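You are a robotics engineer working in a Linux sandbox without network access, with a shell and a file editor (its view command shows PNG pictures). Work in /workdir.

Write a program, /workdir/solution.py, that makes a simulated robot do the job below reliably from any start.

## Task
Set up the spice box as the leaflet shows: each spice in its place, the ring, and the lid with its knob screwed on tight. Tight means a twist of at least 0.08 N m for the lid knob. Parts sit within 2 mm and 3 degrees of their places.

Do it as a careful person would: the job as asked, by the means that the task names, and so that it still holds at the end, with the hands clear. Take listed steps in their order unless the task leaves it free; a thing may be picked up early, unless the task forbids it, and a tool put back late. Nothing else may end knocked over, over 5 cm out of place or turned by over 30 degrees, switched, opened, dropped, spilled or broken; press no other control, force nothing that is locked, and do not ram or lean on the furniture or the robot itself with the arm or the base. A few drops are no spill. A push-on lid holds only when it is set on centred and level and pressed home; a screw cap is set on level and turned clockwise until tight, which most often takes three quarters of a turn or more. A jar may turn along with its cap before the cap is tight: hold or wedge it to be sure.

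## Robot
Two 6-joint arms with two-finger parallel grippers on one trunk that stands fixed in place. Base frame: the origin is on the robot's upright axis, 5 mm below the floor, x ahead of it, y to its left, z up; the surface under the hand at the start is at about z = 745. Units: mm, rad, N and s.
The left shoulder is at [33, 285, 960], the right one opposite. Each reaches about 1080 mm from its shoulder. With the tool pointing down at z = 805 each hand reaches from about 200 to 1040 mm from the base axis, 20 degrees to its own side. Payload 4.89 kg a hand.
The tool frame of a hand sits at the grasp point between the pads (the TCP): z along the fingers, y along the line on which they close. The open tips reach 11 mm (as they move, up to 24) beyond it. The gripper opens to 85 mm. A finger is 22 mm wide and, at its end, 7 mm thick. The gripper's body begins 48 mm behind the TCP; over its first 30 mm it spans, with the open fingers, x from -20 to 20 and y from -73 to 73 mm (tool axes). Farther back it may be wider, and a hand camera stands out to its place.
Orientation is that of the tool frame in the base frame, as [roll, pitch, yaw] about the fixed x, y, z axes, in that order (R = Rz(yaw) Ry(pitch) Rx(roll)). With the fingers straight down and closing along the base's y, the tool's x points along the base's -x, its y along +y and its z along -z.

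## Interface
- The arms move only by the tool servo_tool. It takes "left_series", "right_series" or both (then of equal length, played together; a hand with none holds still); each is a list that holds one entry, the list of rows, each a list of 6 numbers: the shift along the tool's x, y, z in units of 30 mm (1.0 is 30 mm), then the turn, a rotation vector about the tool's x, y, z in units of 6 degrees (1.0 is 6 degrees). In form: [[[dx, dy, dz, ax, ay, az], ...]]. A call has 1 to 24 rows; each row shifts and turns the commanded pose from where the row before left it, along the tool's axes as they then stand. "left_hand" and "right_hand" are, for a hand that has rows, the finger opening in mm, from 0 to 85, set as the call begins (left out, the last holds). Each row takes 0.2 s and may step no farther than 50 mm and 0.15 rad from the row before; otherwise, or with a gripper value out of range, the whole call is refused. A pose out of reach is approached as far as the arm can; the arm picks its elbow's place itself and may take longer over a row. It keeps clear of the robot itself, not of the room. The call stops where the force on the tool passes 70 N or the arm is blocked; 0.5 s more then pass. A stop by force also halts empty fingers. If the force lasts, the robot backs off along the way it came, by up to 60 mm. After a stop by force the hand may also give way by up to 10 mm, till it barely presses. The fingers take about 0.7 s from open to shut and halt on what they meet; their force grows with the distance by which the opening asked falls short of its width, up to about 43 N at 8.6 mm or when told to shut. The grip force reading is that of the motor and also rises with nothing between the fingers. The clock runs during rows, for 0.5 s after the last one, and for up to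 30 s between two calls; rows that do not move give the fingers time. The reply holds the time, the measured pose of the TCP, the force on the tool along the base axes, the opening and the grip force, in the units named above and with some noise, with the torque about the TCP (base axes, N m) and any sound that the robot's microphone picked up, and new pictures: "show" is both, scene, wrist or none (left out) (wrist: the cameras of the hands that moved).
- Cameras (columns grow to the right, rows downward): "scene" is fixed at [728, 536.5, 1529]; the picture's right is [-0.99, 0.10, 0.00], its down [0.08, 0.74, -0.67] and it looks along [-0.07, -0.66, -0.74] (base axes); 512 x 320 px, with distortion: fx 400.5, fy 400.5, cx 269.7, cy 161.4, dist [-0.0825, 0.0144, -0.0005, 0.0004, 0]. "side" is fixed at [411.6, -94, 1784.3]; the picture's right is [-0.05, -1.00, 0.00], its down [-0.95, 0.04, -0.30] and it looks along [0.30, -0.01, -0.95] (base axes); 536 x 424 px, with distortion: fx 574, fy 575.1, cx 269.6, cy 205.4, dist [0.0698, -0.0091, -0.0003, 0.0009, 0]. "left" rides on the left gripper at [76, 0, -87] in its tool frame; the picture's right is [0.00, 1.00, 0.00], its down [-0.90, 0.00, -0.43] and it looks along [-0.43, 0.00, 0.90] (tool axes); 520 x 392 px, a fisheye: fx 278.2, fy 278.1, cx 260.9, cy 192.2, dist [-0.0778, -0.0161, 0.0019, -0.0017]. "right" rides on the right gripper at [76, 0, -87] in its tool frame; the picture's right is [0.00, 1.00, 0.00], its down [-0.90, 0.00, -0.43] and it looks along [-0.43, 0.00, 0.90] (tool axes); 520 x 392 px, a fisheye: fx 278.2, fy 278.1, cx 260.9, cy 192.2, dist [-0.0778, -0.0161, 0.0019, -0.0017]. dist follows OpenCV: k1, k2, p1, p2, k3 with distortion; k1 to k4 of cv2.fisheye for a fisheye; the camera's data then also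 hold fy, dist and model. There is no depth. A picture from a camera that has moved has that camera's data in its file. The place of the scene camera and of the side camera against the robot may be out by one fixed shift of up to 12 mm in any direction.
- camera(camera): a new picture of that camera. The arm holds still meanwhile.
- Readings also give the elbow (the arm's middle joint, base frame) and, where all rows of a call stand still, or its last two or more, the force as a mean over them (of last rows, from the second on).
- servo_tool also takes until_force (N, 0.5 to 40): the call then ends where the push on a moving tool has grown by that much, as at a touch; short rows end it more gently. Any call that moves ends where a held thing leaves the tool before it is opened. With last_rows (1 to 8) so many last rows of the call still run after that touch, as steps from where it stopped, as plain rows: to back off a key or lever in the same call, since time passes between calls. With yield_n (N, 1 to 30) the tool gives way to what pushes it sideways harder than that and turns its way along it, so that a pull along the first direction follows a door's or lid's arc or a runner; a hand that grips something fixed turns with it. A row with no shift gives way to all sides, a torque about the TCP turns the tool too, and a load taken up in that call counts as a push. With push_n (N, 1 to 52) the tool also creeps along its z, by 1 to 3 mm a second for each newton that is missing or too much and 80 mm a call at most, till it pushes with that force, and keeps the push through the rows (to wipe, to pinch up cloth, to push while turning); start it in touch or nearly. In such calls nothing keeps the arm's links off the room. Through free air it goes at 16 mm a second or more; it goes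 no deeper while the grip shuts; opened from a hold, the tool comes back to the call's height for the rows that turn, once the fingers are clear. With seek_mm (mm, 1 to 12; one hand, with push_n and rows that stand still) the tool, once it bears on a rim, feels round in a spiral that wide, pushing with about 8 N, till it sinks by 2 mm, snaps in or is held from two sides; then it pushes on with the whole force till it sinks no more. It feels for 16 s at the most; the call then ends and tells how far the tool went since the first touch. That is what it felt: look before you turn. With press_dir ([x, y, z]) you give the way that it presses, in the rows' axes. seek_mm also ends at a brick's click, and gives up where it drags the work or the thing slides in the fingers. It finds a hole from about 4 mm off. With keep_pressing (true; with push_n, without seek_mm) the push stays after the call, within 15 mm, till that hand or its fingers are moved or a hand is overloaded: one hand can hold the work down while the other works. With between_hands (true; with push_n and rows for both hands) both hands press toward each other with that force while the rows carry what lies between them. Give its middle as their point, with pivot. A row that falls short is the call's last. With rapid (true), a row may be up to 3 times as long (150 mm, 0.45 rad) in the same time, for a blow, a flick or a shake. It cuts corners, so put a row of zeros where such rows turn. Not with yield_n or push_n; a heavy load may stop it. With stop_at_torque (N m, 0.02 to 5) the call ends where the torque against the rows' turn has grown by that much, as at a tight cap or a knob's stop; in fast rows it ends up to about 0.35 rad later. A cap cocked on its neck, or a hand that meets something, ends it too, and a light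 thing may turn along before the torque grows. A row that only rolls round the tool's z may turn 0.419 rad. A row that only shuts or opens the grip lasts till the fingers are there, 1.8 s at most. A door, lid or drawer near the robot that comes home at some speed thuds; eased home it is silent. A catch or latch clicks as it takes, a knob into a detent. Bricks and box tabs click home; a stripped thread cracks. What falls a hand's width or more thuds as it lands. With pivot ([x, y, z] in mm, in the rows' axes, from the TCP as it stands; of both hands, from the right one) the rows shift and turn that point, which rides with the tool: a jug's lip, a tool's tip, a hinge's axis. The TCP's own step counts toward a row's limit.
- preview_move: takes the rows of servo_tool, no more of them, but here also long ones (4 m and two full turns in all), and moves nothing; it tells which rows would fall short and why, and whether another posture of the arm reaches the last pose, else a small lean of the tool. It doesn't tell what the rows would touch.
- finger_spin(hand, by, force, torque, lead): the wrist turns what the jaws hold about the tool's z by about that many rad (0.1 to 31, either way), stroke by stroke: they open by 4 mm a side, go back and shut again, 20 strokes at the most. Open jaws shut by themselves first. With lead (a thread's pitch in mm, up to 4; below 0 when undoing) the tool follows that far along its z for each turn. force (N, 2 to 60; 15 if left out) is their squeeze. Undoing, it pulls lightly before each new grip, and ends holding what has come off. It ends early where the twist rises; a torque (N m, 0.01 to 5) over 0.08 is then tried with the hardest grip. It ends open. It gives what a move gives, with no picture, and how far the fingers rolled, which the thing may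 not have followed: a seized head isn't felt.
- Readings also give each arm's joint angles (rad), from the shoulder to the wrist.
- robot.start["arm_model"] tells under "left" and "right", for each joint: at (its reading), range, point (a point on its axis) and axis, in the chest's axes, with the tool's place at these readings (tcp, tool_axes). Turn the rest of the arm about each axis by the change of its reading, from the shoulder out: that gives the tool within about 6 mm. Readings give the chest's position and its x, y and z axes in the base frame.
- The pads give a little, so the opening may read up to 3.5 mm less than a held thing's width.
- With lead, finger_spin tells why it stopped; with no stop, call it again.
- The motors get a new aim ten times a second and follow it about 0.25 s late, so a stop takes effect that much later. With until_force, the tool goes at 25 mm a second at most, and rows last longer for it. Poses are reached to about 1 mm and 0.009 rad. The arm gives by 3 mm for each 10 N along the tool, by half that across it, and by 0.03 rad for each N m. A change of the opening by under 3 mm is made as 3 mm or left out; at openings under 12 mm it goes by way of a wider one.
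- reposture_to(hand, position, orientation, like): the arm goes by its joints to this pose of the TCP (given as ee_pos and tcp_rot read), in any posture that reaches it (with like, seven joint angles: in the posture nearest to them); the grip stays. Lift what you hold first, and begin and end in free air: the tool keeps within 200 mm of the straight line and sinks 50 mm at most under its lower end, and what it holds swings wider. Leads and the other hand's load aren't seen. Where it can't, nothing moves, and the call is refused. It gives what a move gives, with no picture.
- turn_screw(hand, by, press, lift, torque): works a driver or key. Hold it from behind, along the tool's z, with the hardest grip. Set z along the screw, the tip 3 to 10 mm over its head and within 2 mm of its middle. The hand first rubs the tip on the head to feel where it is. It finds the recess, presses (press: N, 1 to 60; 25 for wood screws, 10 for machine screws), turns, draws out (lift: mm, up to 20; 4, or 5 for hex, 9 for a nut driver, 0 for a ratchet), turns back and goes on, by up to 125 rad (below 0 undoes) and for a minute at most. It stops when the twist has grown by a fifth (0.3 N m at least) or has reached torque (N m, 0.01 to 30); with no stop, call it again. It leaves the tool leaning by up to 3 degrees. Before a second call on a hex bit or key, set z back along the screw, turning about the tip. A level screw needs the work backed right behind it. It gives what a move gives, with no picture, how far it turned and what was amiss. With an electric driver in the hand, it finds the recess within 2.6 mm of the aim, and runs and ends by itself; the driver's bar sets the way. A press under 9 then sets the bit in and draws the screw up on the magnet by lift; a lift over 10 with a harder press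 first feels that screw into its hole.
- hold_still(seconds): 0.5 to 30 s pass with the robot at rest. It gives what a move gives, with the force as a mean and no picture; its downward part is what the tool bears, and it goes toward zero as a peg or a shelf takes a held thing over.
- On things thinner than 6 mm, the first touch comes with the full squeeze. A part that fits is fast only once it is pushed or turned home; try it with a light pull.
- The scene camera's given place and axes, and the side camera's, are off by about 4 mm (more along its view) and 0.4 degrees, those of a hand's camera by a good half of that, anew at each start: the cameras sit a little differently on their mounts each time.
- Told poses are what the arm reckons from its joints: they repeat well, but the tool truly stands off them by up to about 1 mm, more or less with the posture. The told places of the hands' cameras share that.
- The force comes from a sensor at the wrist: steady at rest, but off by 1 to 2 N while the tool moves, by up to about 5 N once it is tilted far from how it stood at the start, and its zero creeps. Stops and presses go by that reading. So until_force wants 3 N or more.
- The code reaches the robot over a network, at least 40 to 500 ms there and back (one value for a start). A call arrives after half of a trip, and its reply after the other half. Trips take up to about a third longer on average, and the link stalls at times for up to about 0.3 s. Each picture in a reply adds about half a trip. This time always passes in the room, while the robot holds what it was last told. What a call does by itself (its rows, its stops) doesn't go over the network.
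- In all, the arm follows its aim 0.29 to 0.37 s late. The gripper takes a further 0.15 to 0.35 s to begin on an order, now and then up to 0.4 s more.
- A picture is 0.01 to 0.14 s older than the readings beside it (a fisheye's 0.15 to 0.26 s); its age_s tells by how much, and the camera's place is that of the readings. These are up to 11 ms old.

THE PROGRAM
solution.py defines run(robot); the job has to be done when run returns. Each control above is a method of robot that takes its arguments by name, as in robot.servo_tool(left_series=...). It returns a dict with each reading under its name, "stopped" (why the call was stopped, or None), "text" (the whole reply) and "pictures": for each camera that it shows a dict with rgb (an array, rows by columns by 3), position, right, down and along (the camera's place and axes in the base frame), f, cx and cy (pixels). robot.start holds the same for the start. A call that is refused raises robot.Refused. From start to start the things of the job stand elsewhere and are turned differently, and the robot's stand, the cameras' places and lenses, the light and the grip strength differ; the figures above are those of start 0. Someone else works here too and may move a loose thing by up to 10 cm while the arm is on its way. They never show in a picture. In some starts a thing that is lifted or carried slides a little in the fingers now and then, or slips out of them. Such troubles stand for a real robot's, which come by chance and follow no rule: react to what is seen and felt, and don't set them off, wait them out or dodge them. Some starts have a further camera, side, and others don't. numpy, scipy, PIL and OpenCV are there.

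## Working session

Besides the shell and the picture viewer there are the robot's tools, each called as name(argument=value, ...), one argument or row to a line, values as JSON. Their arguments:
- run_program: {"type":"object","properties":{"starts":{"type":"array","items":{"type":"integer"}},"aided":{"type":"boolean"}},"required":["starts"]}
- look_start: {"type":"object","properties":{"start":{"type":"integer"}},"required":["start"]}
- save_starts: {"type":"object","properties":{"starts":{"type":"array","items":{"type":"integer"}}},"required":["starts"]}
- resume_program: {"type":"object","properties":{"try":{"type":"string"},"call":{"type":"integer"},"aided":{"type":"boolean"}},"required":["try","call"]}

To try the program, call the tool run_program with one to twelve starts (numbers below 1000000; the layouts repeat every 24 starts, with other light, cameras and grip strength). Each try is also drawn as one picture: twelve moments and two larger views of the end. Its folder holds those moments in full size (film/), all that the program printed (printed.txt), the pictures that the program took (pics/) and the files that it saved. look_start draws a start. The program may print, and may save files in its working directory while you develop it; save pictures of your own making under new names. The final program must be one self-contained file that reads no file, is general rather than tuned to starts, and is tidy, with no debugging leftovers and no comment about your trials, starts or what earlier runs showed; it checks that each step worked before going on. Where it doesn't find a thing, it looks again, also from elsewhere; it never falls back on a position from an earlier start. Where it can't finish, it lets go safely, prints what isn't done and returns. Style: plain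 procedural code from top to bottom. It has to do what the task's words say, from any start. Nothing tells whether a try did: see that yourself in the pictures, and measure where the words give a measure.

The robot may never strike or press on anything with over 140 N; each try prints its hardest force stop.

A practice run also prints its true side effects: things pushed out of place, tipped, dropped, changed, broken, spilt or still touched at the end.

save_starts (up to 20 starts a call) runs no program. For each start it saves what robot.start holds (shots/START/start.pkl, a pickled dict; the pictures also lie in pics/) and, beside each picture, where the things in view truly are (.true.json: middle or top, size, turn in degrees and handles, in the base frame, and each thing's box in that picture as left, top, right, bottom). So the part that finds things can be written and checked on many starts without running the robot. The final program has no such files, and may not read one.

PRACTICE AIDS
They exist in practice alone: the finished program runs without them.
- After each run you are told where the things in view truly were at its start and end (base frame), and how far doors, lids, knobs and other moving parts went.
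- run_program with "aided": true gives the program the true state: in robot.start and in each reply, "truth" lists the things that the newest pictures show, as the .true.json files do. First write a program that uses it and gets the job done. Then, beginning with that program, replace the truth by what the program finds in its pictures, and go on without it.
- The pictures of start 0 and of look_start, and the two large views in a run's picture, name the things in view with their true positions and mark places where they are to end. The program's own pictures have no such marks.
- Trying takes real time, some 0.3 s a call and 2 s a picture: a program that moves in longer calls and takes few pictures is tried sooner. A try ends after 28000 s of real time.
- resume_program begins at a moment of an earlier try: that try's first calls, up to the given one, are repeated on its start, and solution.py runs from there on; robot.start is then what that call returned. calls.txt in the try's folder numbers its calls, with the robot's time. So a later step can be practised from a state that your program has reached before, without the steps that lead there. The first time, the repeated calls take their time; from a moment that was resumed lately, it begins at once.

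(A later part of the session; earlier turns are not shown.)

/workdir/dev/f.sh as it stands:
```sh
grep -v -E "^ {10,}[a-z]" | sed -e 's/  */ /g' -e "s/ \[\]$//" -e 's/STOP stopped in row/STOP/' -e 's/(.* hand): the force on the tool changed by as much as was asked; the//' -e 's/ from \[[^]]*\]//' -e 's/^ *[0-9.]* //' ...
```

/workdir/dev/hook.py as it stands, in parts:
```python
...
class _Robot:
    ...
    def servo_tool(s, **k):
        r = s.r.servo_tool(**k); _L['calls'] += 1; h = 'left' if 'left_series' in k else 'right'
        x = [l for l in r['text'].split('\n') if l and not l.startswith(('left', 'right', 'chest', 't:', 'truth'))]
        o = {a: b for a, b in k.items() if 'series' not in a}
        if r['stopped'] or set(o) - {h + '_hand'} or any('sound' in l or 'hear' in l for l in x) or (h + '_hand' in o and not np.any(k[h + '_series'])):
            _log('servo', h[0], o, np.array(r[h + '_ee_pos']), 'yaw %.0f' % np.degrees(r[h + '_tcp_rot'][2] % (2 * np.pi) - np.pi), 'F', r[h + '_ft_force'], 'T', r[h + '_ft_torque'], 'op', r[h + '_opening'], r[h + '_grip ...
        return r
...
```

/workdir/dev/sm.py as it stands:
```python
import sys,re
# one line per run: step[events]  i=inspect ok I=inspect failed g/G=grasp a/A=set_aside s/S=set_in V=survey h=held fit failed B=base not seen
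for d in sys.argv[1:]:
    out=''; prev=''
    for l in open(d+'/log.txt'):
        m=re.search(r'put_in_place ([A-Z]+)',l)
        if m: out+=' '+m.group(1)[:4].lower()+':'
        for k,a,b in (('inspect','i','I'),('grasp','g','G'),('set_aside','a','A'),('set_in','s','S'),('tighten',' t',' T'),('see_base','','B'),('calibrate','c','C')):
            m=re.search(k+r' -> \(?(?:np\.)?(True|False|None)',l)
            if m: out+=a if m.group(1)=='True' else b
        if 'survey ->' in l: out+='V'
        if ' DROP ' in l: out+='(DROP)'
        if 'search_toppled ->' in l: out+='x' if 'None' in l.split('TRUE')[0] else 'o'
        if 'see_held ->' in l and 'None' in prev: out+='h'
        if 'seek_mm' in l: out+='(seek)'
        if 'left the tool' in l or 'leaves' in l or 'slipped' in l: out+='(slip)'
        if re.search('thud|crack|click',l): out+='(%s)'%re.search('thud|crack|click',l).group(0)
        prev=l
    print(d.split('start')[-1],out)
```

run_program(
  starts=[66,67,68,69,70,71,72,73,74,75,76,77],
)

```text
start 66: the program ran to its end; ended at 640 s after 356 calls; force stops 0; side effects: none; picture: runs/025_start66/film.png
truly, at the start (base frame, mm): spice tin middle [754.0, -170.0, 770.0], turned -88.0 degrees; salt cup middle [913.0, 61.0, 763.0], turned 92.0 degrees; turmeric cup middle [919.0, -109.0, 763.0], turned 92.0 degrees; mustard cup middle [936.0, -382.0, 763.0], turned 176.0 degrees; chilli cup middle [931.0, 160.0, 763.0], turned 149.0 degrees; coriander cup middle [993.0, -474.0, 760.0], turned -118.0 degrees; cardamom cup middle [916.0, -24.0, 763.0], turned 92.0 degrees; clove cup middle [925.0, -279.0, 763.0], turned 92.0 degrees; sealing ring middle [725.0, 92.0, 750.0], turned 115.0 degrees; glazed lid middle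 [768.0, -487.0, 760.0], turned -93.0 degrees; lid knob middle [922.0, -194.0, 757.0], turned 92.0 degrees; napkin middle [830.0, 322.0, 759.0], its own corners [[955.0, 287.0, 734.0], [832.0, 310.0, 734.0], [768.0, 263.0, 734.0], [852.0, 425.0, 736.0]], 20% lying open; pump cover middle [609.0, 527.0, 747.0], turned 93.0 degrees; pump impeller middle [524.0, 523.0, 750.0], turned 113.0 degrees; bearing ring middle [694.0, 531.0, 739.0], turned 93.0 degrees; knurled nut middle [773.0, 535.0, 743.0], turned 93.0 degrees
truly, at the end (base frame, mm): spice tin middle [755.0, -170.0, 770.0], turned -88.0 degrees; salt cup middle [755.0, -170.0, 767.0], turned 103.0 degrees; turmeric cup middle [818.0, -167.0, 767.0], turned 164.0 degrees; mustard cup middle [785.0, -114.0, 767.0], turned -124.0 degrees; chilli cup middle [720.0, -115.0, 767.0], turned 91.0 degrees; coriander cup middle [690.0, -172.0, 767.0], turned -91.0 degrees; cardamom cup middle [725.0, -226.0, 767.0], turned -105.0 degrees; clove cup middle [788.0, -224.0, 767.0], turned 33.0 degrees; sealing ring middle [755.0, -170.0, 795.0], turned 112.0 degrees; glazed lid middle [755.0, -171.0, 801.0], turned -97.0 degrees; lid knob middle [755.0, -171.0, 819.0], turned 90.0 degrees; pump cover middle [609.0, 527.0, 747.0], turned 93.0 degrees; bearing ring middle [694.0, 531.0, 739.0], turned 93.0 degrees
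The spice box is set up.

start 67: the program ran to its end; ended at 596 s after 330 calls; force stops 0; side effects: none; picture: runs/025_start67/film.png
truly, at the start (base frame, mm): spice tin middle [699.0, -123.0, 782.0], turned -91.0 degrees; salt cup middle [871.0, 98.0, 775.0], turned 89.0 degrees; turmeric cup middle [868.0, -72.0, 775.0], turned 89.0 degrees; mustard cup middle [862.0, -327.0, 775.0], turned 89.0 degrees; chilli cup middle [897.0, 194.0, 775.0], turned 13.0 degrees; coriander cup middle [885.0, -419.0, 775.0], turned -18.0 degrees; cardamom cup middle [869.0, 13.0, 775.0], turned 89.0 degrees; clove cup middle [864.0, -242.0, 775.0], turned 89.0 degrees; sealing ring middle [671.0, 137.0, 762.0], turned -101.0 degrees; glazed lid middle [686.0, -422.0, 773.0], turned -9.0 degrees; lid knob middle [857.0, -165.0, 770.0], turned -177.0 degrees; spice board middle [751.0, -124.0, 751.0], turned -91.0 degrees; napkin middle [808.0, 363.0, 771.0], its own corners [[931.0, 319.0, 747.0], [809.0, 351.0, 747.0], [742.0, 309.0, 747.0], [837.0, 464.0, 749.0]], 20% lying open
truly, at the end (base frame, mm): spice tin middle [700.0, -123.0, 782.0], turned -91.0 degrees; salt cup middle [700.0, -123.0, 779.0], turned 94.0 degrees; turmeric cup middle [763.0, -124.0, 779.0], turned 88.0 degrees; mustard cup middle [733.0, -69.0, 779.0], turned 149.0 degrees; chilli cup middle [669.0, -67.0, 779.0], turned -41.0 degrees; coriander cup middle [635.0, -121.0, 779.0], turned -14.0 degrees; cardamom cup middle [666.0, -178.0, 779.0], turned -170.0 degrees; clove cup middle [731.0, -180.0, 779.0], turned 29.0 degrees; sealing ring middle [700.0, -122.0, 807.0], turned -101.0 degrees; glazed lid middle [700.0, -123.0, 814.0], turned -14.0 degrees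; lid knob middle [700.0, -123.0, 832.0], turned 178.0 degrees; pump cover middle [601.0, 583.0, 759.0], turned 89.0 degrees; bearing ring middle [686.0, 581.0, 751.0], turned 89.0 degrees
The spice box is set up.

start 68: the program ran to its end; ended at 551 s after 296 calls; force stops 0; side effects: none; picture: runs/025_start68/film.png
truly, at the start (base frame, mm): spice tin middle [704.0, -170.0, 773.0], turned -104.0 degrees; salt cup middle [922.0, 7.0, 766.0], turned 76.0 degrees; turmeric cup middle [880.0, -158.0, 766.0], turned 76.0 degrees; mustard cup middle [816.0, -405.0, 766.0], turned 76.0 degrees; chilli cup middle [933.0, 96.0, 766.0], turned -91.0 degrees; coriander cup middle [780.0, -529.0, 766.0], turned 42.0 degrees; cardamom cup middle [901.0, -76.0, 766.0], turned 76.0 degrees; clove cup middle [837.0, -323.0, 766.0], turned 76.0 degrees; sealing ring middle [744.0, 114.0, 753.0], turned -10.0 degrees; glazed lid middle [629.0, -467.0, 764.0], turned 164.0 degrees; lid knob middle [677.0, -328.0, 761.0], turned -65.0 degrees; spice board middle [754.0, -183.0, 742.0], turned -104.0 degrees; spice box leaflet middle [1008.0, -248.0, 870.0], turned -104.0 degrees
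truly, at the end (base frame, mm): spice tin middle [705.0, -169.0, 773.0], turned -105.0 degrees; salt cup middle [705.0, -170.0, 770.0], turned -5.0 degrees; turmeric cup middle [767.0, -186.0, 770.0], turned 74.0 degrees; mustard cup middle [751.0, -123.0, 770.0], turned 135.0 degrees; chilli cup middle [689.0, -108.0, 770.0], turned 130.0 degrees; coriander cup middle [644.0, -153.0, 770.0], turned 43.0 degrees; cardamom cup middle [661.0, -214.0, 770.0], turned 135.0 degrees; clove cup middle [722.0, -231.0, 770.0], turned 16.0 degrees; sealing ring middle [706.0, -170.0, 798.0], turned -18.0 degrees; glazed lid middle [706.0, -170.0, 805.0], turned 159.0 degrees; lid knob middle [706.0, -170.0, 823.0], turned -69.0 degrees; pump impeller middle [688.0, 561.0, 753.0], turned 96.0 degrees; pump cover middle [770.0, 540.0, 750.0], turned 76.0 degrees
The spice box is set up.

start 69: the program ran to its end; ended at 718 s after 338 calls; force stops 0; side effects: none; picture: runs/025_start69/film.png
truly, at the start (base frame, mm): spice tin middle [659.0, -85.0, 772.0], turned -89.0 degrees; salt cup middle [821.0, 144.0, 765.0], turned 91.0 degrees; turmeric cup middle [825.0, -26.0, 765.0], turned 91.0 degrees; mustard cup middle [700.0, -259.0, 765.0], turned -98.0 degrees; chilli cup middle [800.0, 228.0, 765.0], turned -20.0 degrees; coriander cup middle [824.0, -403.0, 765.0], turned -145.0 degrees; cardamom cup middle [804.0, 57.0, 765.0], turned -16.0 degrees; clove cup middle [805.0, -209.0, 765.0], turned 75.0 degrees; sealing ring middle [626.0, 141.0, 752.0], turned -5.0 degrees; glazed lid middle [658.0, -410.0, 763.0], turned 88.0 degrees; lid knob middle [826.0, -111.0, 760.0], turned 91.0 degrees; napkin middle [754.0, 403.0, 761.0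], its own corners [[878.0, 363.0, 737.0], [755.0, 392.0, 737.0], [690.0, 347.0, 737.0], [779.0, 505.0, 739.0]], 20% lying open; spice board middle [711.0, -83.0, 741.0], turned -89.0 degrees; pump cover middle [540.0, 616.0, 749.0], turned 91.0 degrees; pump impeller middle [455.0, 615.0, 752.0], turned 111.0 degrees; bearing ring middle [625.0, 617.0, 741.0], turned 91.0 degrees
truly, at the end (base frame, mm): spice tin middle [660.0, -84.0, 772.0], turned -89.0 degrees; salt cup middle [660.0, -85.0, 769.0], turned 91.0 degrees; turmeric cup middle [724.0, -83.0, 769.0], turned 91.0 degrees; mustard cup middle [692.0, -28.0, 769.0], turned -38.0 degrees; chilli cup middle [626.0, -30.0, 769.0], turned -35.0 degrees; coriander cup middle [597.0, -86.0, 769.0], turned -144.0 degrees; cardamom cup middle [630.0, -140.0, 769.0], turned 45.0 degrees; clove cup middle [694.0, -140.0, 769.0], turned 15.0 degrees; sealing ring middle [661.0, -84.0, 797.0], turned -13.0 degrees; glazed lid middle [661.0, -84.0, 804.0], turned 81.0 degrees; lid knob middle [661.0, -84.0, 822.0], turned 61.0 degrees; pump impeller middle [455.0, 615.0, 752.0], turned 111.0 degrees; pump cover middle [540.0, 616.0, 749.0], turned 91.0 degrees; napkin middle [754.0, 403.0, 761.0], its own corners [[878.0, 363.0, 737.0], [755.0, 392.0, 737.0], [690.0, 347.0, 737.0], [779.0, 505.0, 739.0]], 20% lying open; knurled nut middle [705.0, 618.0, 746.0], turned 91.0 degrees
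The spice box is set up.

start 70: the program ran to its end; ended at 487 s after 275 calls; force stops 0; side effects: none; picture: runs/025_start70/film.png
truly, at the start (base frame, mm): spice tin middle [667.0, -215.0, 783.0], turned -91.0 degrees; salt cup middle [838.0, 7.0, 776.0], turned 89.0 degrees; turmeric cup middle [835.0, -163.0, 776.0], turned 89.0 degrees; mustard cup middle [831.0, -418.0, 776.0], turned 89.0 degrees; chilli cup middle [898.0, 105.0, 774.0], turned -7.0 degrees; coriander cup middle [847.0, -532.0, 776.0], turned -75.0 degrees; cardamom cup middle [836.0, -78.0, 776.0], turned 89.0 degrees; clove cup middle [833.0, -333.0, 776.0], turned 89.0 degrees; sealing ring middle [663.0, 49.0, 763.0], turned -56.0 degrees; glazed lid middle [664.0, -455.0, 774.0], turned 89.0 degrees; lid knob middle [831.0, -227.0, 771.0], turned 61.0 degrees; napkin middle [773.0, 272.0, 772.0], its own corners [[896.0, 229.0, 748.0], [774.0, 260.0, 748.0], [707.0, 218.0, 748.0], [801.0, 373.0, 750.0]], 20% lying open; spice board middle [719.0, -216.0, 752.0], turned -91.0 degrees; pump cover middle [565.0, 490.0, 760.0], turned 89.0 degrees; bearing ring middle [650.0, 489.0, 752.0], turned 89.0 degrees; knurled nut middle [730.0, 488.0, 757.0], turned 89.0 degrees
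truly, at the end (base frame, mm): spice tin middle [668.0, -215.0, 783.0], turned -91.0 degrees; salt cup middle [668.0, -214.0, 780.0], turned 89.0 degrees; turmeric cup middle [732.0, -215.0, 780.0], turned 58.0 degrees; mustard cup middle [701.0, -160.0, 780.0], turned 149.0 degrees; chilli cup middle [636.0, -159.0, 780.0], turned -26.0 degrees; coriander cup middle [603.0, -214.0, 780.0], turned -74.0 degrees; cardamom cup middle [635.0, -269.0, 780.0], turned 149.0 degrees; clove cup middle [700.0, -271.0, 780.0], turned 29.0 degrees; sealing ring middle [669.0, -215.0, 808.0], turned -58.0 degrees; glazed lid middle [669.0, -215.0, 815.0], turned 93.0 degrees; lid knob middle [669.0, -215.0, 833.0], turned 63.0 degrees; pump impeller middle [480.0, 492.0, 763.0], turned 109.0 degrees; pump cover middle [565.0, 490.0, 760.0], turned 89.0 degrees; bearing ring middle [650.0, 489.0, 752.0], turned 89.0 degrees; spray arm middle [483.0, 692.0, 755.0], turned -91.0 degrees; knurled nut middle [730.0, 488.0, 757.0], turned 89.0 degrees
The spice box is set up.

start 71: the program ran to its end; ended at 609 s after 322 calls; force stops 0; side effects: none; picture: runs/025_start71/film.png
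truly, at the start (base frame, mm): spice tin middle [715.0, -22.0, 784.0], turned -79.0 degrees; salt cup middle [834.0, 232.0, 777.0], turned 101.0 degrees; turmeric cup middle [880.0, 37.0, 777.0], turned 94.0 degrees; mustard cup middle [918.0, -185.0, 777.0], turned 101.0 degrees; chilli cup middle [806.0, 329.0, 777.0], turned 142.0 degrees; coriander cup middle [935.0, -268.0, 777.0], turned 101.0 degrees; cardamom cup middle [851.0, 148.0, 777.0], turned 101.0 degrees; clove cup middle [901.0, -102.0, 777.0], turned 101.0 degrees; sealing ring middle [608.0, 250.0, 764.0], turned 24.0 degrees; glazed lid middle [771.0, -332.0, 775.0], turned 76.0 degrees; lid knob middle [880.0, -32.0, 772.0], turned -72.0 degrees; spice board middle [766.0, -12.0, 753.0], turned -79.0 degrees; napkin middle [715.0, 477.0, 773.0], its own corners [[844.0, 461.0, 749.0], [718.0, 465.0, 749.0], [662.0, 410.0, 749.0], [721.0, 582.0, 751.0]], 20% lying open; spice box leaflet middle [1022.0, 40.0, 881.0], turned -79.0 degrees; pump cover middle [465.0, 646.0, 761.0], turned 101.0 degrees; bearing ring middle [549.0, 663.0, 753.0], turned 101.0 degrees
truly, at the end (base frame, mm): spice tin middle [715.0, -21.0, 784.0], turned -79.0 degrees; salt cup middle [716.0, -21.0, 781.0], turned 72.0 degrees; turmeric cup middle [777.0, -9.0, 781.0], turned 52.0 degrees; mustard cup middle [735.0, 39.0, 781.0], turned 162.0 degrees; chilli cup middle [673.0, 27.0, 781.0], turned -14.0 degrees; coriander cup middle [652.0, -34.0, 781.0], turned 102.0 degrees; cardamom cup middle [694.0, -82.0, 781.0], turned 61.0 degrees; clove cup middle [758.0, -70.0, 781.0], turned 51.0 degrees; sealing ring middle [715.0, -21.0, 809.0], turned 22.0 degrees; glazed lid middle [716.0, -21.0, 816.0],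 turned 80.0 degrees; lid knob middle [716.0, -21.0, 834.0], turned -68.0 degrees; napkin middle [715.0, 477.0, 773.0], its own corners [[844.0, 461.0, 749.0], [718.0, 465.0, 749.0], [662.0, 410.0, 749.0], [721.0, 582.0, 751.0]], 20% lying open
The spice box is set up.

start 72: the program ran to its end; ended at 595 s after 327 calls; force stops 0; side effects: none; picture: runs/025_start72/film.png
truly, at the start (base frame, mm): spice tin middle [717.0, -159.0, 781.0], turned -87.0 degrees; salt cup middle [873.0, 74.0, 774.0], turned 93.0 degrees; turmeric cup middle [863.0, -90.0, 774.0], turned -106.0 degrees; mustard cup middle [894.0, -351.0, 774.0], turned 93.0 degrees; chilli cup middle [869.0, 159.0, 774.0], turned 93.0 degrees; coriander cup middle [963.0, -450.0, 770.0], turned 135.0 degrees; cardamom cup middle [877.0, -11.0, 774.0], turned 93.0 degrees; clove cup middle [889.0, -266.0, 774.0], turned 93.0 degrees; sealing ring middle [690.0, 80.0, 761.0], turned 69.0 degrees; glazed lid middle [729.0, -399.0, 771.0], turned 93.0 degrees; lid knob middle [870.0, -192.0, 768.0], turned -14.0 degrees; spice board middle [769.0, -156.0, 750.0], turned -87.0 degrees; napkin middle [792.0, 334.0, 770.0], its own corners [[917.0, 299.0, 745.0], [793.0, 322.0, 745.0], [730.0, 275.0, 745.0], [813.0, 437.0, 747.0]], 20% lying open
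truly, at the end (base frame, mm): spice tin middle [718.0, -159.0, 781.0], turned -87.0 degrees; salt cup middle [718.0, -159.0, 778.0], turned 91.0 degrees; turmeric cup middle [781.0, -155.0, 778.0], turned -126.0 degrees; mustard cup middle [747.0, -102.0, 778.0], turned 153.0 degrees; chilli cup middle [682.0, -105.0, 778.0], turned 31.0 degrees; coriander cup middle [653.0, -162.0, 778.0], turned 65.0 degrees; cardamom cup middle [689.0, -216.0, 778.0], turned 133.0 degrees; clove cup middle [753.0, -213.0, 778.0], turned 33.0 degrees; sealing ring middle [718.0, -159.0, 806.0], turned 70.0 degrees; glazed lid middle [718.0, -160.0, 812.0], turned 90.0 degrees; lid knob middle [718.0, -160.0, 830.0], turned -17.0 degrees; pump impeller middle [485.0, 535.0, 761.0], turned 113.0 degrees; pump cover middle [570.0, 539.0, 758.0], turned 93.0 degrees; bearing ring middle [655.0, 543.0, 750.0], turned 93.0 degrees; knurled nut middle [735.0, 547.0, 754.0], turned 93.0 degrees
The spice box is set up.

start 73: the program ran to its end; ended at 592 s after 305 calls; force stops 0; side effects: none; picture: runs/025_start73/film.png
truly, at the start (base frame, mm): spice tin middle [702.0, -115.0, 770.0], turned -102.0 degrees; salt cup middle [914.0, 69.0, 763.0], turned 78.0 degrees; turmeric cup middle [877.0, -97.0, 763.0], turned 78.0 degrees; mustard cup middle [822.0, -346.0, 763.0], turned 78.0 degrees; chilli cup middle [932.0, 152.0, 763.0], turned 78.0 degrees; coriander cup middle [821.0, -473.0, 763.0], turned -107.0 degrees; cardamom cup middle [895.0, -14.0, 763.0], turned 78.0 degrees; clove cup middle [840.0, -263.0, 763.0], turned 78.0 degrees; sealing ring middle [756.0, 157.0, 750.0], turned -109.0 degrees; glazed lid middle [650.0, -349.0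, 761.0], turned 78.0 degrees; lid knob middle [864.0, -156.0, 758.0], turned -5.0 degrees; napkin middle [893.0, 325.0, 760.0], its own corners [[1005.0, 259.0, 735.0], [892.0, 313.0, 735.0], [818.0, 284.0, 735.0], [940.0, 419.0, 737.0]], 20% lying open; spice board middle [752.0, -126.0, 739.0], turned -102.0 degrees; pump cover middle [730.0, 579.0, 747.0], turned 78.0 degrees; bearing ring middle [813.0, 562.0, 739.0], turned 78.0 degrees; knurled nut middle [891.0, 545.0, 744.0], turned 78.0 degrees
truly, at the end (base frame, mm): spice tin middle [703.0, -115.0, 770.0], turned -103.0 degrees; salt cup middle [703.0, -114.0, 767.0], turned 128.0 degrees; turmeric cup middle [764.0, -129.0, 767.0], turned 47.0 degrees; mustard cup middle [747.0, -67.0, 767.0], turned 137.0 degrees; chilli cup middle [683.0, -53.0, 767.0], turned -70.0 degrees; coriander cup middle [641.0, -101.0, 767.0], turned -108.0 degrees; cardamom cup middle [660.0, -161.0, 767.0], turned 53.0 degrees; clove cup middle [722.0, -176.0, 767.0], turned 17.0 degrees; sealing ring middle [702.0, -114.0, 795.0], turned -106.0 degrees; glazed lid middle [703.0, -115.0, 802.0], turned 84.0 degrees; lid knob middle [703.0, -115.0, 820.0], turned 2.0 degrees; pump impeller middle [647.0, 596.0, 750.0], turned 98.0 degrees; pump cover middle [730.0, 579.0, 747.0], turned 78.0 degrees
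The spice box is set up.

start 74: the program ran to its end; ended at 609 s after 313 calls; force stops 0; side effects: none; picture: runs/025_start74/film.png
truly, at the start (base frame, mm): spice tin middle [652.0, -285.0, 775.0], turned -104.0 degrees; salt cup middle [947.0, -44.0, 765.0], turned -117.0 degrees; turmeric cup middle [827.0, -271.0, 768.0], turned 76.0 degrees; mustard cup middle [767.0, -518.0, 768.0], turned 76.0 degrees; chilli cup middle [871.0, -14.0, 768.0], turned 77.0 degrees; coriander cup middle [722.0, -605.0, 768.0], turned -7.0 degrees; cardamom cup middle [848.0, -188.0, 768.0], turned 76.0 degrees; clove cup middle [787.0, -436.0, 768.0], turned 76.0 degrees; sealing ring middle [709.0, -51.0, 755.0], turned 76.0 degrees; glazed lid middle [595.0, -518.0, 766.0], turned 76.0 degrees; lid knob middle [794.0, -376.0, 763.0], turned 162.0 degrees; spice board middle [703.0, -297.0, 744.0], turned -104.0 degrees; napkin middle [862.0, 167.0, 765.0], its own corners [[973.0, 99.0, 740.0], [860.0, 156.0, 740.0], [786.0, 128.0, 740.0], [911.0, 260.0, 742.0]], 20% lying open
truly, at the end (base frame, mm): spice tin middle [653.0, -284.0, 775.0], turned -104.0 degrees; salt cup middle [653.0, -285.0, 772.0], turned -73.0 degrees; turmeric cup middle [714.0, -300.0, 772.0], turned 74.0 degrees; mustard cup middle [697.0, -238.0, 772.0], turned 136.0 degrees; chilli cup middle [635.0, -222.0, 772.0], turned 17.0 degrees; coriander cup middle [590.0, -269.0, 772.0], turned -6.0 degrees; cardamom cup middle [608.0, -331.0, 772.0], turned 162.0 degrees; clove cup middle [671.0, -346.0, 772.0], turned 46.0 degrees; sealing ring middle [653.0, -285.0, 800.0], turned 64.0 degrees; glazed lid middle [653.0, -285.0, 807.0], turned 72.0 degrees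; lid knob middle [653.0, -285.0, 825.0], turned 158.0 degrees; pump impeller middle [622.0, 444.0, 755.0], turned 97.0 degrees; pump cover middle [705.0, 425.0, 752.0], turned 77.0 degrees; spice board middle [703.0, -297.0, 744.0], turned -104.0 degrees; spray arm middle [667.0, 639.0, 747.0], turned -103.0 degrees
The spice box is set up.

start 75: the program ran to its end; ended at 693 s after 386 calls; force stops 0; side effects: none; picture: runs/025_start75/film.png
truly, at the start (base frame, mm): spice tin middle [660.0, -141.0, 773.0], turned -97.0 degrees; salt cup middle [854.0, 62.0, 766.0], turned 83.0 degrees; turmeric cup middle [833.0, -107.0, 766.0], turned 83.0 degrees; mustard cup middle [801.0, -360.0, 766.0], turned 83.0 degrees; chilli cup middle [925.0, 148.0, 763.0], turned 175.0 degrees; coriander cup middle [791.0, -444.0, 766.0], turned 83.0 degrees; cardamom cup middle [843.0, -22.0, 766.0], turned 83.0 degrees; clove cup middle [788.0, -269.0, 766.0], turned -4.0 degrees; sealing ring middle [662.0, 131.0, 753.0], turned 1.0 degrees; glazed lid middle [630.0, -379.0, 763.0], turned 83.0 degrees; lid knob middle [811.0, -203.0, 760.0], turned -100.0 degrees; napkin middle [818.0, 332.0, 762.0], its own corners [[936.0, 276.0, 737.0], [818.0, 320.0, 737.0], [747.0, 285.0, 737.0], [857.0, 430.0, 739.0]], 20% lying open; spice board middle [712.0, -147.0, 742.0], turned -97.0 degrees; pump cover middle [635.0, 572.0, 750.0], turned 83.0 degrees; bearing ring middle [719.0, 561.0, 742.0], turned 83.0 degrees
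truly, at the end (base frame, mm): spice tin middle [661.0, -141.0, 773.0], turned -97.0 degrees; salt cup middle [662.0, -141.0, 770.0], turned 34.0 degrees; turmeric cup middle [724.0, -148.0, 770.0], turned 82.0 degrees; mustard cup middle [699.0, -90.0, 770.0], turned 143.0 degrees; chilli cup middle [636.0, -82.0, 770.0], turned 27.0 degrees; coriander cup middle [597.0, -133.0, 770.0], turned 83.0 degrees; cardamom cup middle [623.0, -192.0, 770.0], turned 143.0 degrees; clove cup middle [687.0, -200.0, 770.0], turned -85.0 degrees; sealing ring middle [662.0, -140.0, 798.0], turned -34.0 degrees; glazed lid middle [662.0, -141.0, 804.0], turned 30.0 degrees; lid knob middle [662.0, -141.0, 822.0], turned -154.0 degrees; pump cover middle [635.0, 572.0, 750.0], turned 83.0 degrees; bearing ring middle [719.0, 561.0, 742.0], turned 83.0 degrees
The spice box is set up.

start 76: the program ran to its end; ended at 528 s after 279 calls; force stops 0; side effects: none; picture: runs/025_start76/film.png
truly, at the start (base frame, mm): spice tin middle [681.0, -170.0, 784.0], turned -81.0 degrees; salt cup middle [809.0, 79.0, 777.0], turned 99.0 degrees; turmeric cup middle [813.0, -90.0, 777.0], turned 19.0 degrees; mustard cup middle [878.0, -341.0, 777.0], turned 99.0 degrees; chilli cup middle [854.0, 174.0, 775.0], turned -10.0 degrees; coriander cup middle [937.0, -448.0, 777.0], turned 167.0 degrees; cardamom cup middle [800.0, -15.0, 777.0], turned 96.0 degrees; clove cup middle [864.0, -257.0, 777.0], turned 99.0 degrees; sealing ring middle [619.0, 80.0, 764.0], turned 89.0 degrees; glazed lid middle [718.0, -445.0, 774.0], turned 170.0 degrees; lid knob middle [826.0, -185.0, 771.0], turned 123.0 degrees; spice board middle [732.0, -162.0, 753.0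], turned -81.0 degrees; napkin middle [704.0, 334.0, 773.0], its own corners [[832.0, 312.0, 749.0], [707.0, 323.0, 749.0], [648.0, 270.0, 749.0], [715.0, 439.0, 751.0]], 20% lying open; spice box leaflet middle [990.0, -120.0, 881.0], turned -81.0 degrees
truly, at the end (base frame, mm): spice tin middle [681.0, -170.0, 784.0], turned -81.0 degrees; salt cup middle [682.0, -169.0, 781.0], turned 99.0 degrees; turmeric cup middle [744.0, -160.0, 781.0], turned 48.0 degrees; mustard cup middle [704.0, -110.0, 781.0], turned 159.0 degrees; chilli cup middle [641.0, -119.0, 781.0], turned -176.0 degrees; coriander cup middle [618.0, -180.0, 781.0], turned 167.0 degrees; cardamom cup middle [659.0, -229.0, 781.0], turned 156.0 degrees; clove cup middle [722.0, -219.0, 781.0], turned 39.0 degrees; sealing ring middle [681.0, -171.0, 809.0], turned 88.0 degrees; glazed lid middle [681.0, -171.0, 815.0], turned 174.0 degrees; lid knob middle [681.0, -171.0, 834.0], turned 127.0 degrees; knurled nut middle [626.0, 540.0, 757.0], turned 99.0 degrees; napkin middle [704.0, 334.0, 773.0], its own corners [[832.0, 312.0, 749.0], [707.0, 323.0, 749.0], [648.0, 270.0, 749.0], [715.0, 439.0, 751.0]], 20% lying open
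The spice box is set up.

start 77: the program ran to its end; ended at 510 s after 297 calls; force stops 0; side effects: none; picture: runs/025_start77/film.png
truly, at the start (base frame, mm): spice tin middle [688.0, -189.0, 772.0], turned -88.0 degrees; salt cup middle [829.0, 44.0, 765.0], turned -60.0 degrees; turmeric cup middle [853.0, -128.0, 765.0], turned 92.0 degrees; mustard cup middle [862.0, -383.0, 765.0], turned 92.0 degrees; chilli cup middle [879.0, 148.0, 765.0], turned -97.0 degrees; coriander cup middle [884.0, -474.0, 765.0], turned -78.0 degrees; cardamom cup middle [850.0, -43.0, 765.0], turned 92.0 degrees; clove cup middle [859.0, -298.0, 765.0], turned 92.0 degrees; sealing ring middle [636.0, 83.0, 752.0], turned 137.0 degrees; glazed lid middle [712.0, -502.0, 762.0], turned 3.0 degrees; lid knob middle [856.0, -213.0, 759.0], turned 92.0 degrees; napkin middle [763.0, 297.0, 761.0], its own corners [[889.0, 263.0, 736.0], [765.0, 285.0, 736.0], [702.0, 238.0, 736.0], [784.0, 400.0, 738.0]], 20% lying open; spice board middle [740.0, -187.0, 741.0], turned -88.0 degrees; bearing ring middle [625.0, 505.0, 741.0], turned 93.0 degrees; knurled nut middle [705.0, 509.0, 745.0], turned 93.0 degrees; pump cover middle [540.0, 500.0, 749.0], turned 93.0 degrees
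truly, at the end (base frame, mm): spice tin middle [688.0, -189.0, 772.0], turned -88.0 degrees; salt cup middle [689.0, -188.0, 769.0], turned -61.0 degrees; turmeric cup middle [752.0, -186.0, 769.0], turned 92.0 degrees; mustard cup middle [718.0, -132.0, 769.0], turned 152.0 degrees; chilli cup middle [655.0, -134.0, 769.0], turned 174.0 degrees; coriander cup middle [624.0, -191.0, 769.0], turned -78.0 degrees; cardamom cup middle [659.0, -245.0, 769.0], turned 152.0 degrees; clove cup middle [723.0, -243.0, 769.0], turned 32.0 degrees; sealing ring middle [689.0, -189.0, 797.0], turned 135.0 degrees; glazed lid middle [689.0, -188.0, 803.0], turned 6.0 degrees; lid knob middle [689.0, -188.0, 821.0], turned 95.0 degrees; pump cover middle [540.0, 500.0, 749.0], turned 93.0 degrees; bearing ring middle [625.0, 505.0, 741.0], turned 93.0 degrees; knurled nut middle [705.0, 509.0, 745.0], turned 93.0 degrees; spare sump middle [583.0, 713.0, 795.0], turned -87.0 degrees; napkin middle [763.0, 297.0, 761.0], its own corners [[889.0, 263.0, 736.0], [765.0, 285.0, 736.0], [702.0, 238.0, 736.0], [784.0, 400.0, 738.0]], 20% lying open
The spice box is set up.
```

```bash
cd /workdir; python dev/sm.py runs/025_*; for d in runs/025_*; do echo $d; awk '/ tighten /,0' $d/log.txt | grep -E "keep_pressing" | bash dev/f.sh | cut -c1-170; done; ls runs/025_start68 | grep -v pkl
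```

```text
66 cV salt:cigaigsi chil:igaigsi must:igsi turm:igaig(slip)SVigsi clov:igsi card:igaigsi cori:igaigsi ring:igsi lid:igsi knob:oig(seek)soi tioi
67 cV salt:cigaigsi chil:igaigsi must:igsi turm:igsi clov:igsi card:igaigsi cori:ig(slip)SVigsi ring:igsi lid:igsi knob:oig(seek)soi tioi
68 cV salt:cigaigsi chil:igaigsi must:igsi turm:igsi clov:igsi card:igsi cori:igsi ring:igsi lid:igsi knob:oigsoi tioi
69 cV salt:cigaigsi chil:igaigsi must:igsi turm:igsi clov:igsi card:ig(slip)SVigsi cori:igsi ring:igsi lid:igsi knob:oiGVoig(seek)soi tioi
70 cV salt:igsi chil:cigaigsi must:igsi turm:igsi clov:igsi card:igsi cori:igsi ring:igsi lid:igsi knob:oig(seek)soi tioi
71 cV salt:cigaigsi chil:igaigsi must:igsi turm:igaigsi clov:igsi card:igaigsi cori:igsi ring:igsi lid:igsi knob:oigsoi tioi
72 cV salt:cigaigsi chil:igaigsi must:igsi turm:igsi clov:igsi card:igsi cori:igaigsi ring:iGVigsi lid:igsi knob:oigsoi tioi
73 cV salt:cigaigsi chil:igaigsi must:igsi turm:igsi clov:igsi card:igaigsi cori:igsi ring:igsi lid:igsi knob:oigsoi tioi
74 cV salt:ighaig(slip)sigsi chil:igsi must:igsi turm:igsi clov:igsi card:ig(slip)SVigsi cori:igsi ring:igsi lid:igsi knob:oigsoi tioi
75 cV salt:cigaigsi chil:igaiGVigaigsi must:igsi turm:igsi clov:igsi card:igsi cori:igsi ring:igsi lid:igsi knob:oigsoi T knob:oi tioi
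76 cV salt:igsi chil:cigaigsi must:igsi turm:igsi clov:igsi card:igBsi cori:igBsi ring:igsi lid:igsi knob:oig(seek)soi tioi
77 cV salt:igsi chil:cigaigsi must:igsi turm:igsi clov:igsi card:iGVigsi cori:igsi ring:igsi lid:igsi knob:oigsoi tioi
runs/025_start66
c344 servo r {'push_n': 15, 'keep_pressing': True} [ 755.2 -170.7 840.2] yaw -43 F [-2.8, -1.4, 14.1] T [-0.03, 0.19, 0.24] op 32.0 20.7 
runs/025_start67
c318 servo r {'push_n': 15, 'keep_pressing': True} [ 700.6 -122.8 854.1] yaw -40 F [-3.4, -1.4, 13.9] T [0.03, -0.05, 0.34] op 31.7 28.9 
runs/025_start68
c277 servo r {'push_n': 15, 'keep_pressing': True} [ 705.4 -171.1 843.6] yaw -41 F [-3.0, -0.7, 14.9] T [-0.05, 0.22, 0.15] op 31.6 33.2 
c284 servo r {'push_n': 19, 'keep_pressing': True} [ 706. -170.4 844.5] yaw 155 F [-3.6, -1.7, 18.3] T [-0.07, 0.14, 0.37] op 32.0 32.9 
runs/025_start69
c326 servo r {'push_n': 15, 'keep_pressing': True} [661.3 -83.7 842.4] yaw -39 F [-1.6, -1.5, 15.2] T [-0.12, 0.35, 0.34] op 31.3 29.7 
runs/025_start70
c263 servo r {'push_n': 15, 'keep_pressing': True} [ 669.2 -215.4 852.3] yaw -42 F [-2.7, -1.0, 13.1] T [-0.01, 0.05, 0.3] op 31.5 25.7 
runs/025_start71
c310 servo r {'push_n': 15, 'keep_pressing': True} [716.8 -21.3 855.1] yaw -33 F [-3.6, -1.9, 15.4] T [-0.17, 0.16, 0.25] op 31.2 26.6 
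runs/025_start72
c315 servo r {'push_n': 15, 'keep_pressing': True} [ 718.1 -160.5 851.2] yaw -43 F [-3.3, -0.4, 14.6] T [-0.15, 0.13, 0.24] op 31.7 38.3 
runs/025_start73
c293 servo r {'push_n': 15, 'keep_pressing': True} [ 703.1 -115. 841.4] yaw -33 F [-4.4, -1.2, 13.7] T [-0.15, 0.09, 0.22] op 31.2 28.3 
runs/025_start74
c287 servo r {'push_n': 15, 'keep_pressing': True} [ 653.2 -285.1 845.7] yaw -54 F [-3.0, -1.2, 14.1] T [0.08, 0.16, 0.15] op 31.6 30.7 
c294 servo r {'push_n': 19, 'keep_pressing': True} [ 652.9 -284.9 844.6] yaw 143 F [-4.4, -0.7, 18.6] T [0.0, 0.19, 0.15] op 31.6 30.6 
c301 servo r {'push_n': 23, 'keep_pressing': True} [ 652.4 -284.9 844.9] yaw 144 F [-6.1, -1.4, 22.3] T [-0.02, 0.06, 0.35] op 31.6 31.2 
runs/025_start75
c317 servo r {'push_n': 15, 'keep_pressing': True} [ 660.5 -141. 841.5] yaw -39 F [-3.3, -1.1, 13.5] T [-0.06, 0.09, 0.13] op 31.7 41.2 
c324 servo r {'push_n': 19, 'keep_pressing': True} [ 661.5 -140.8 842.6] yaw 158 F [-4.1, -1.6, 20.1] T [-0.1, 0.21, 0.14] op 31.7 41.5 
c331 servo r {'push_n': 23, 'keep_pressing': True} [ 659.9 -140.7 842.7] yaw 159 F [-6.3, -1.3, 24.0] T [-0.07, 0.16, 0.11] op 32.0 40.5 
c338 servo r {'push_n': 23, 'keep_pressing': True} [ 660.5 -139.9 842.2] yaw 155 F [-5.5, -1.8, 22.3] T [-0.07, 0.13, 0.13] op 31.7 40.7 
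c345 servo r {'push_n': 23, 'keep_pressing': True} [ 660.3 -140.3 842.4] yaw 153 F [-5.4, -1.7, 22.5] T [-0.08, 0.15, 0.11] op 31.2 40.6 
c360 servo r {'push_n': 12, 'keep_pressing': True} [ 661.1 -140.8 840.3] yaw 156 F [-2.8, -0.7, 12.0] T [-0.04, 0.03, 0.15] op 31.7 40.8 
c367 servo r {'push_n': 12, 'keep_pressing': True} [ 661.1 -141.1 839.8] yaw 151 F [-2.7, -0.8, 12.0] T [-0.03, 0.08, 0.14] op 31.7 41.0 
c374 servo r {'push_n': 12, 'keep_pressing': True} [ 661.6 -140.6 839.7] yaw 155 F [-2.1, -0.8, 11.6] T [-0.1, 0.02, 0.4] op 31.7 40.6 
runs/025_start76
c267 servo r {'push_n': 15, 'keep_pressing': True} [ 681.3 -170.9 851.6] yaw -46 F [-4.4, -1.3, 14.7] T [-0.02, 0.06, 0.28] op 31.5 22.8 
runs/025_start77
c285 servo r {'push_n': 15, 'keep_pressing': True} [ 688.6 -188.5 839.5] yaw -46 F [-5.1, -0.4, 14.9] T [-0.14, 0.07, 0.18] op 31.5 23.8 
calls.txt
film
film.png
log.txt
pics
printed.txt
solution.py
```

View /workdir/runs/025_start75/film.png

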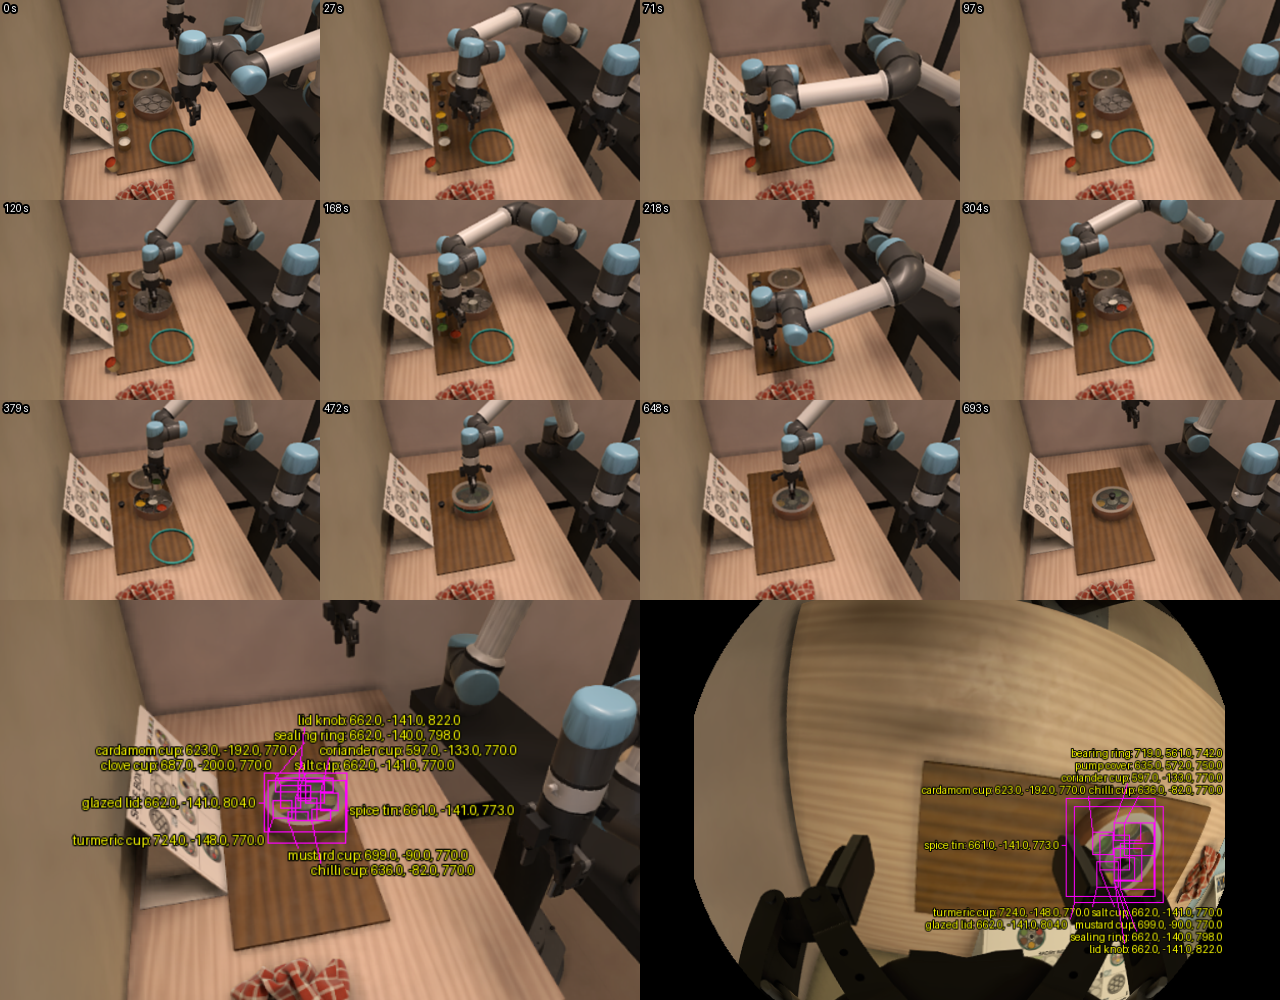

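```bash
cd /workdir; awk '/ tighten /,0' runs/025_start75/log.txt | grep -E "push_n|tighten" | bash dev/f.sh | sed -e "s/servo r //; s/'//g" | cut -c1-150 | sed -n '6,36p'; awk '/ tighten /,0' runs/025_start77/log.txt | grep -E "push_n|tighten" | bash dev/f.sh | sed -e "s/servo r //; s/'//g" | cut -c1-150
```

```text
c309 {push_n: 11} [ 659.4 -140.8 842.5] yaw 163 F [-3.1, -0.8, 11.1] T [-0.08, 0.01, -0.02] op 31.7 40.5 
c310 {push_n: 11, stop_at_torque: 0.15} [ 659.8 -141.1 842. ] yaw -131 F [-2.7, -1.0, 11.3] T [-0.02, 0.1, 0.01] op 31.7 40.9 
c315 {push_n: 14} [ 659.5 -141. 842.2] yaw 163 F [-4.1, -1.6, 17.1] T [-0.03, 0.11, -0.02] op 31.7 40.6 
c316 {push_n: 14, stop_at_torque: 0.15} [ 660.4 -141. 841.6] yaw -36 F [0.0, 0.6, 1.3] T [-0.12, 0.03, -0.09] op 31.7 41.0 STOP 18 (right hand): the t
c317 {push_n: 15, keep_pressing: True} [ 660.5 -141. 841.5] yaw -39 F [-3.3, -1.1, 13.5] T [-0.06, 0.09, 0.13] op 31.7 41.2 
c322 {push_n: 18} [ 660.2 -140.8 843. ] yaw 163 F [-4.8, -1.1, 19.6] T [-0.12, 0.12, -0.01] op 32.0 40.8 
c323 {push_n: 18, stop_at_torque: 0.15} [ 661.4 -140.8 842.7] yaw 161 F [-0.2, 0.0, 0.7] T [-0.03, -0.09, -0.07] op 31.7 40.6 STOP 2 (right hand): the
c324 {push_n: 19, keep_pressing: True} [ 661.5 -140.8 842.6] yaw 158 F [-4.1, -1.6, 20.1] T [-0.1, 0.21, 0.14] op 31.7 41.5 
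c329 {push_n: 22} [ 659.5 -140.9 842.8] yaw 163 F [-5.4, -0.7, 21.8] T [-0.12, 0.14, -0.02] op 32.0 40.9 
c330 {push_n: 22, stop_at_torque: 0.15} [ 659.8 -140.8 842.8] yaw 162 F [-0.2, 0.7, 0.7] T [0.03, 0.01, -0.05] op 32.0 40.7 STOP 2 (right hand): the t
c331 {push_n: 23, keep_pressing: True} [ 659.9 -140.7 842.7] yaw 159 F [-6.3, -1.3, 24.0] T [-0.07, 0.16, 0.11] op 32.0 40.5 
c336 {push_n: 22} [ 659.6 -140.8 842.4] yaw 163 F [-5.2, -1.1, 21.9] T [-0.18, 0.15, -0.02] op 31.7 40.3 
c337 {push_n: 22, stop_at_torque: 0.15} [ 660.3 -140. 842.3] yaw 157 F [0.0, 0.6, 1.6] T [-0.13, -0.01, -0.09] op 31.7 40.8 STOP 3 (right hand): the t
c338 {push_n: 23, keep_pressing: True} [ 660.5 -139.9 842.2] yaw 155 F [-5.5, -1.8, 22.3] T [-0.07, 0.13, 0.13] op 31.7 40.7 
c343 {push_n: 22} [ 659.5 -141.2 842.6] yaw 163 F [-5.7, -0.9, 21.9] T [-0.09, 0.11, 0.01] op 31.2 40.9 
c344 {push_n: 22, stop_at_torque: 0.15} [ 660.2 -140.5 842.5] yaw 156 F [0.0, 0.3, 2.3] T [-0.07, -0.01, -0.12] op 31.2 40.7 STOP 3 (right hand): the 
c345 {push_n: 23, keep_pressing: True} [ 660.3 -140.3 842.4] yaw 153 F [-5.4, -1.7, 22.5] T [-0.08, 0.15, 0.11] op 31.2 40.6 
c350 tighten -> False 
c354 tighten  
c358 {push_n: 11} [ 660.6 -141.2 840.3] yaw 163 F [-3.2, -0.1, 12.0] T [-0.04, -0.02, 0.01] op 31.7 40.7 
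c359 {push_n: 11, stop_at_torque: 0.15} [ 661. -140.8 840.3] yaw 159 F [-0.2, 0.5, 2.4] T [-0.04, 0.01, -0.08] op 31.7 41.1 STOP 2 (right hand): the t
c360 {push_n: 12, keep_pressing: True} [ 661.1 -140.8 840.3] yaw 156 F [-2.8, -0.7, 12.0] T [-0.04, 0.03, 0.15] op 31.7 40.8 
c365 {push_n: 11} [ 660.6 -141.2 839.6] yaw 163 F [-5.2, 0.9, 12.2] T [0.0, 0.01, 0.01] op 31.7 40.6 
c366 {push_n: 11, stop_at_torque: 0.15} [ 661.1 -141.2 839.8] yaw 153 F [-0.1, 0.8, 2.6] T [-0.02, -0.02, -0.07] op 31.7 41.1 STOP 3 (right hand): the
c367 {push_n: 12, keep_pressing: True} [ 661.1 -141.1 839.8] yaw 151 F [-2.7, -0.8, 12.0] T [-0.03, 0.08, 0.14] op 31.7 41.0 
c372 {push_n: 11} [ 661.1 -140.9 839.9] yaw 163 F [-1.6, 1.6, 11.0] T [-0.04, 0.03, -0.03] op 31.7 40.6 
c373 {push_n: 11, stop_at_torque: 0.15} [ 661.2 -140.8 839.8] yaw 157 F [0.0, -0.2, 1.3] T [0.01, -0.03, -0.06] op 31.7 41.2 STOP 3 (right hand): the 
c374 {push_n: 12, keep_pressing: True} [ 661.6 -140.6 839.7] yaw 155 F [-2.1, -0.8, 11.6] T [-0.1, 0.02, 0.4] op 31.7 40.6 
c377 tighten -> True 
c261 tighten  
c265 {push_n: 11} [ 687.4 -188. 842.3] yaw 158 F [-3.1, -0.3, 11.3] T [-0.1, 0.02, 0.01] op 31.5 23.9 
c266 {push_n: 11, stop_at_torque: 0.15} [ 687.8 -188.6 841.4] yaw -135 F [-0.3, -0.9, 10.4] T [-0.03, 0.07, 0.02] op 31.5 23.7 
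c271 {push_n: 11} [ 686.4 -188.6 842.7] yaw 158 F [-3.5, -0.6, 12.6] T [-0.08, 0.05, -0.01] op 31.9 24.2 
c272 {push_n: 11, stop_at_torque: 0.15} [ 686.7 -188.7 841.7] yaw -135 F [-4.1, -0.1, 11.2] T [-0.07, 0.06, 0.03] op 31.9 24.0 
c277 {push_n: 11} [ 687.6 -188.4 841.6] yaw 158 F [-3.5, -0.4, 12.6] T [-0.09, 0.08, -0.01] op 31.5 24.2 
c278 {push_n: 11, stop_at_torque: 0.15} [ 688.1 -188. 840.9] yaw -136 F [-2.8, -0.7, 10.8] T [-0.02, 0.05, 0.03] op 31.5 23.3 
c283 {push_n: 14} [ 687. -187.7 842. ] yaw 159 F [-3.4, 1.6, 14.2] T [-0.07, 0.01, 0.0] op 31.5 23.9 
c284 {push_n: 14, stop_at_torque: 0.15} [ 688.3 -188.1 840.3] yaw -42 F [-1.2, 0.5, -0.2] T [-0.01, -0.04, -0.01] op 31.5 24.1 STOP 18 (right hand): t
c285 {push_n: 15, keep_pressing: True} [ 688.6 -188.5 839.5] yaw -46 F [-5.1, -0.4, 14.9] T [-0.14, 0.07, 0.18] op 31.5 23.8 
c288 tighten -> True 
```

```bash
cd /workdir; cat > solution.py <<'E'
def run(robot):
    Z=[0]*6
    for pre,deg in ((3,1),(3,1),(3,1),(3,1),(3,2)):
        r=robot.servo_tool(right_series=[[Z]*pre+[[0,0,0,0,0,deg/12]]*2+[Z]*2],push_n=15,keep_pressing=True)
        print(deg,r['right_tcp_rot'][2],r['right_ft_force'],r['right_ft_torque'],r['stopped'],[l for l in r['text'].split('\n') if 'sound' in l or 'crack' in l])
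    robot.servo_tool(right_series=[[Z]*3],right_hand=44)
    robot.servo_tool(right_series=[[[0,0,-0.5,0,0,0]]*4])
E
```

```text
(no output)
```

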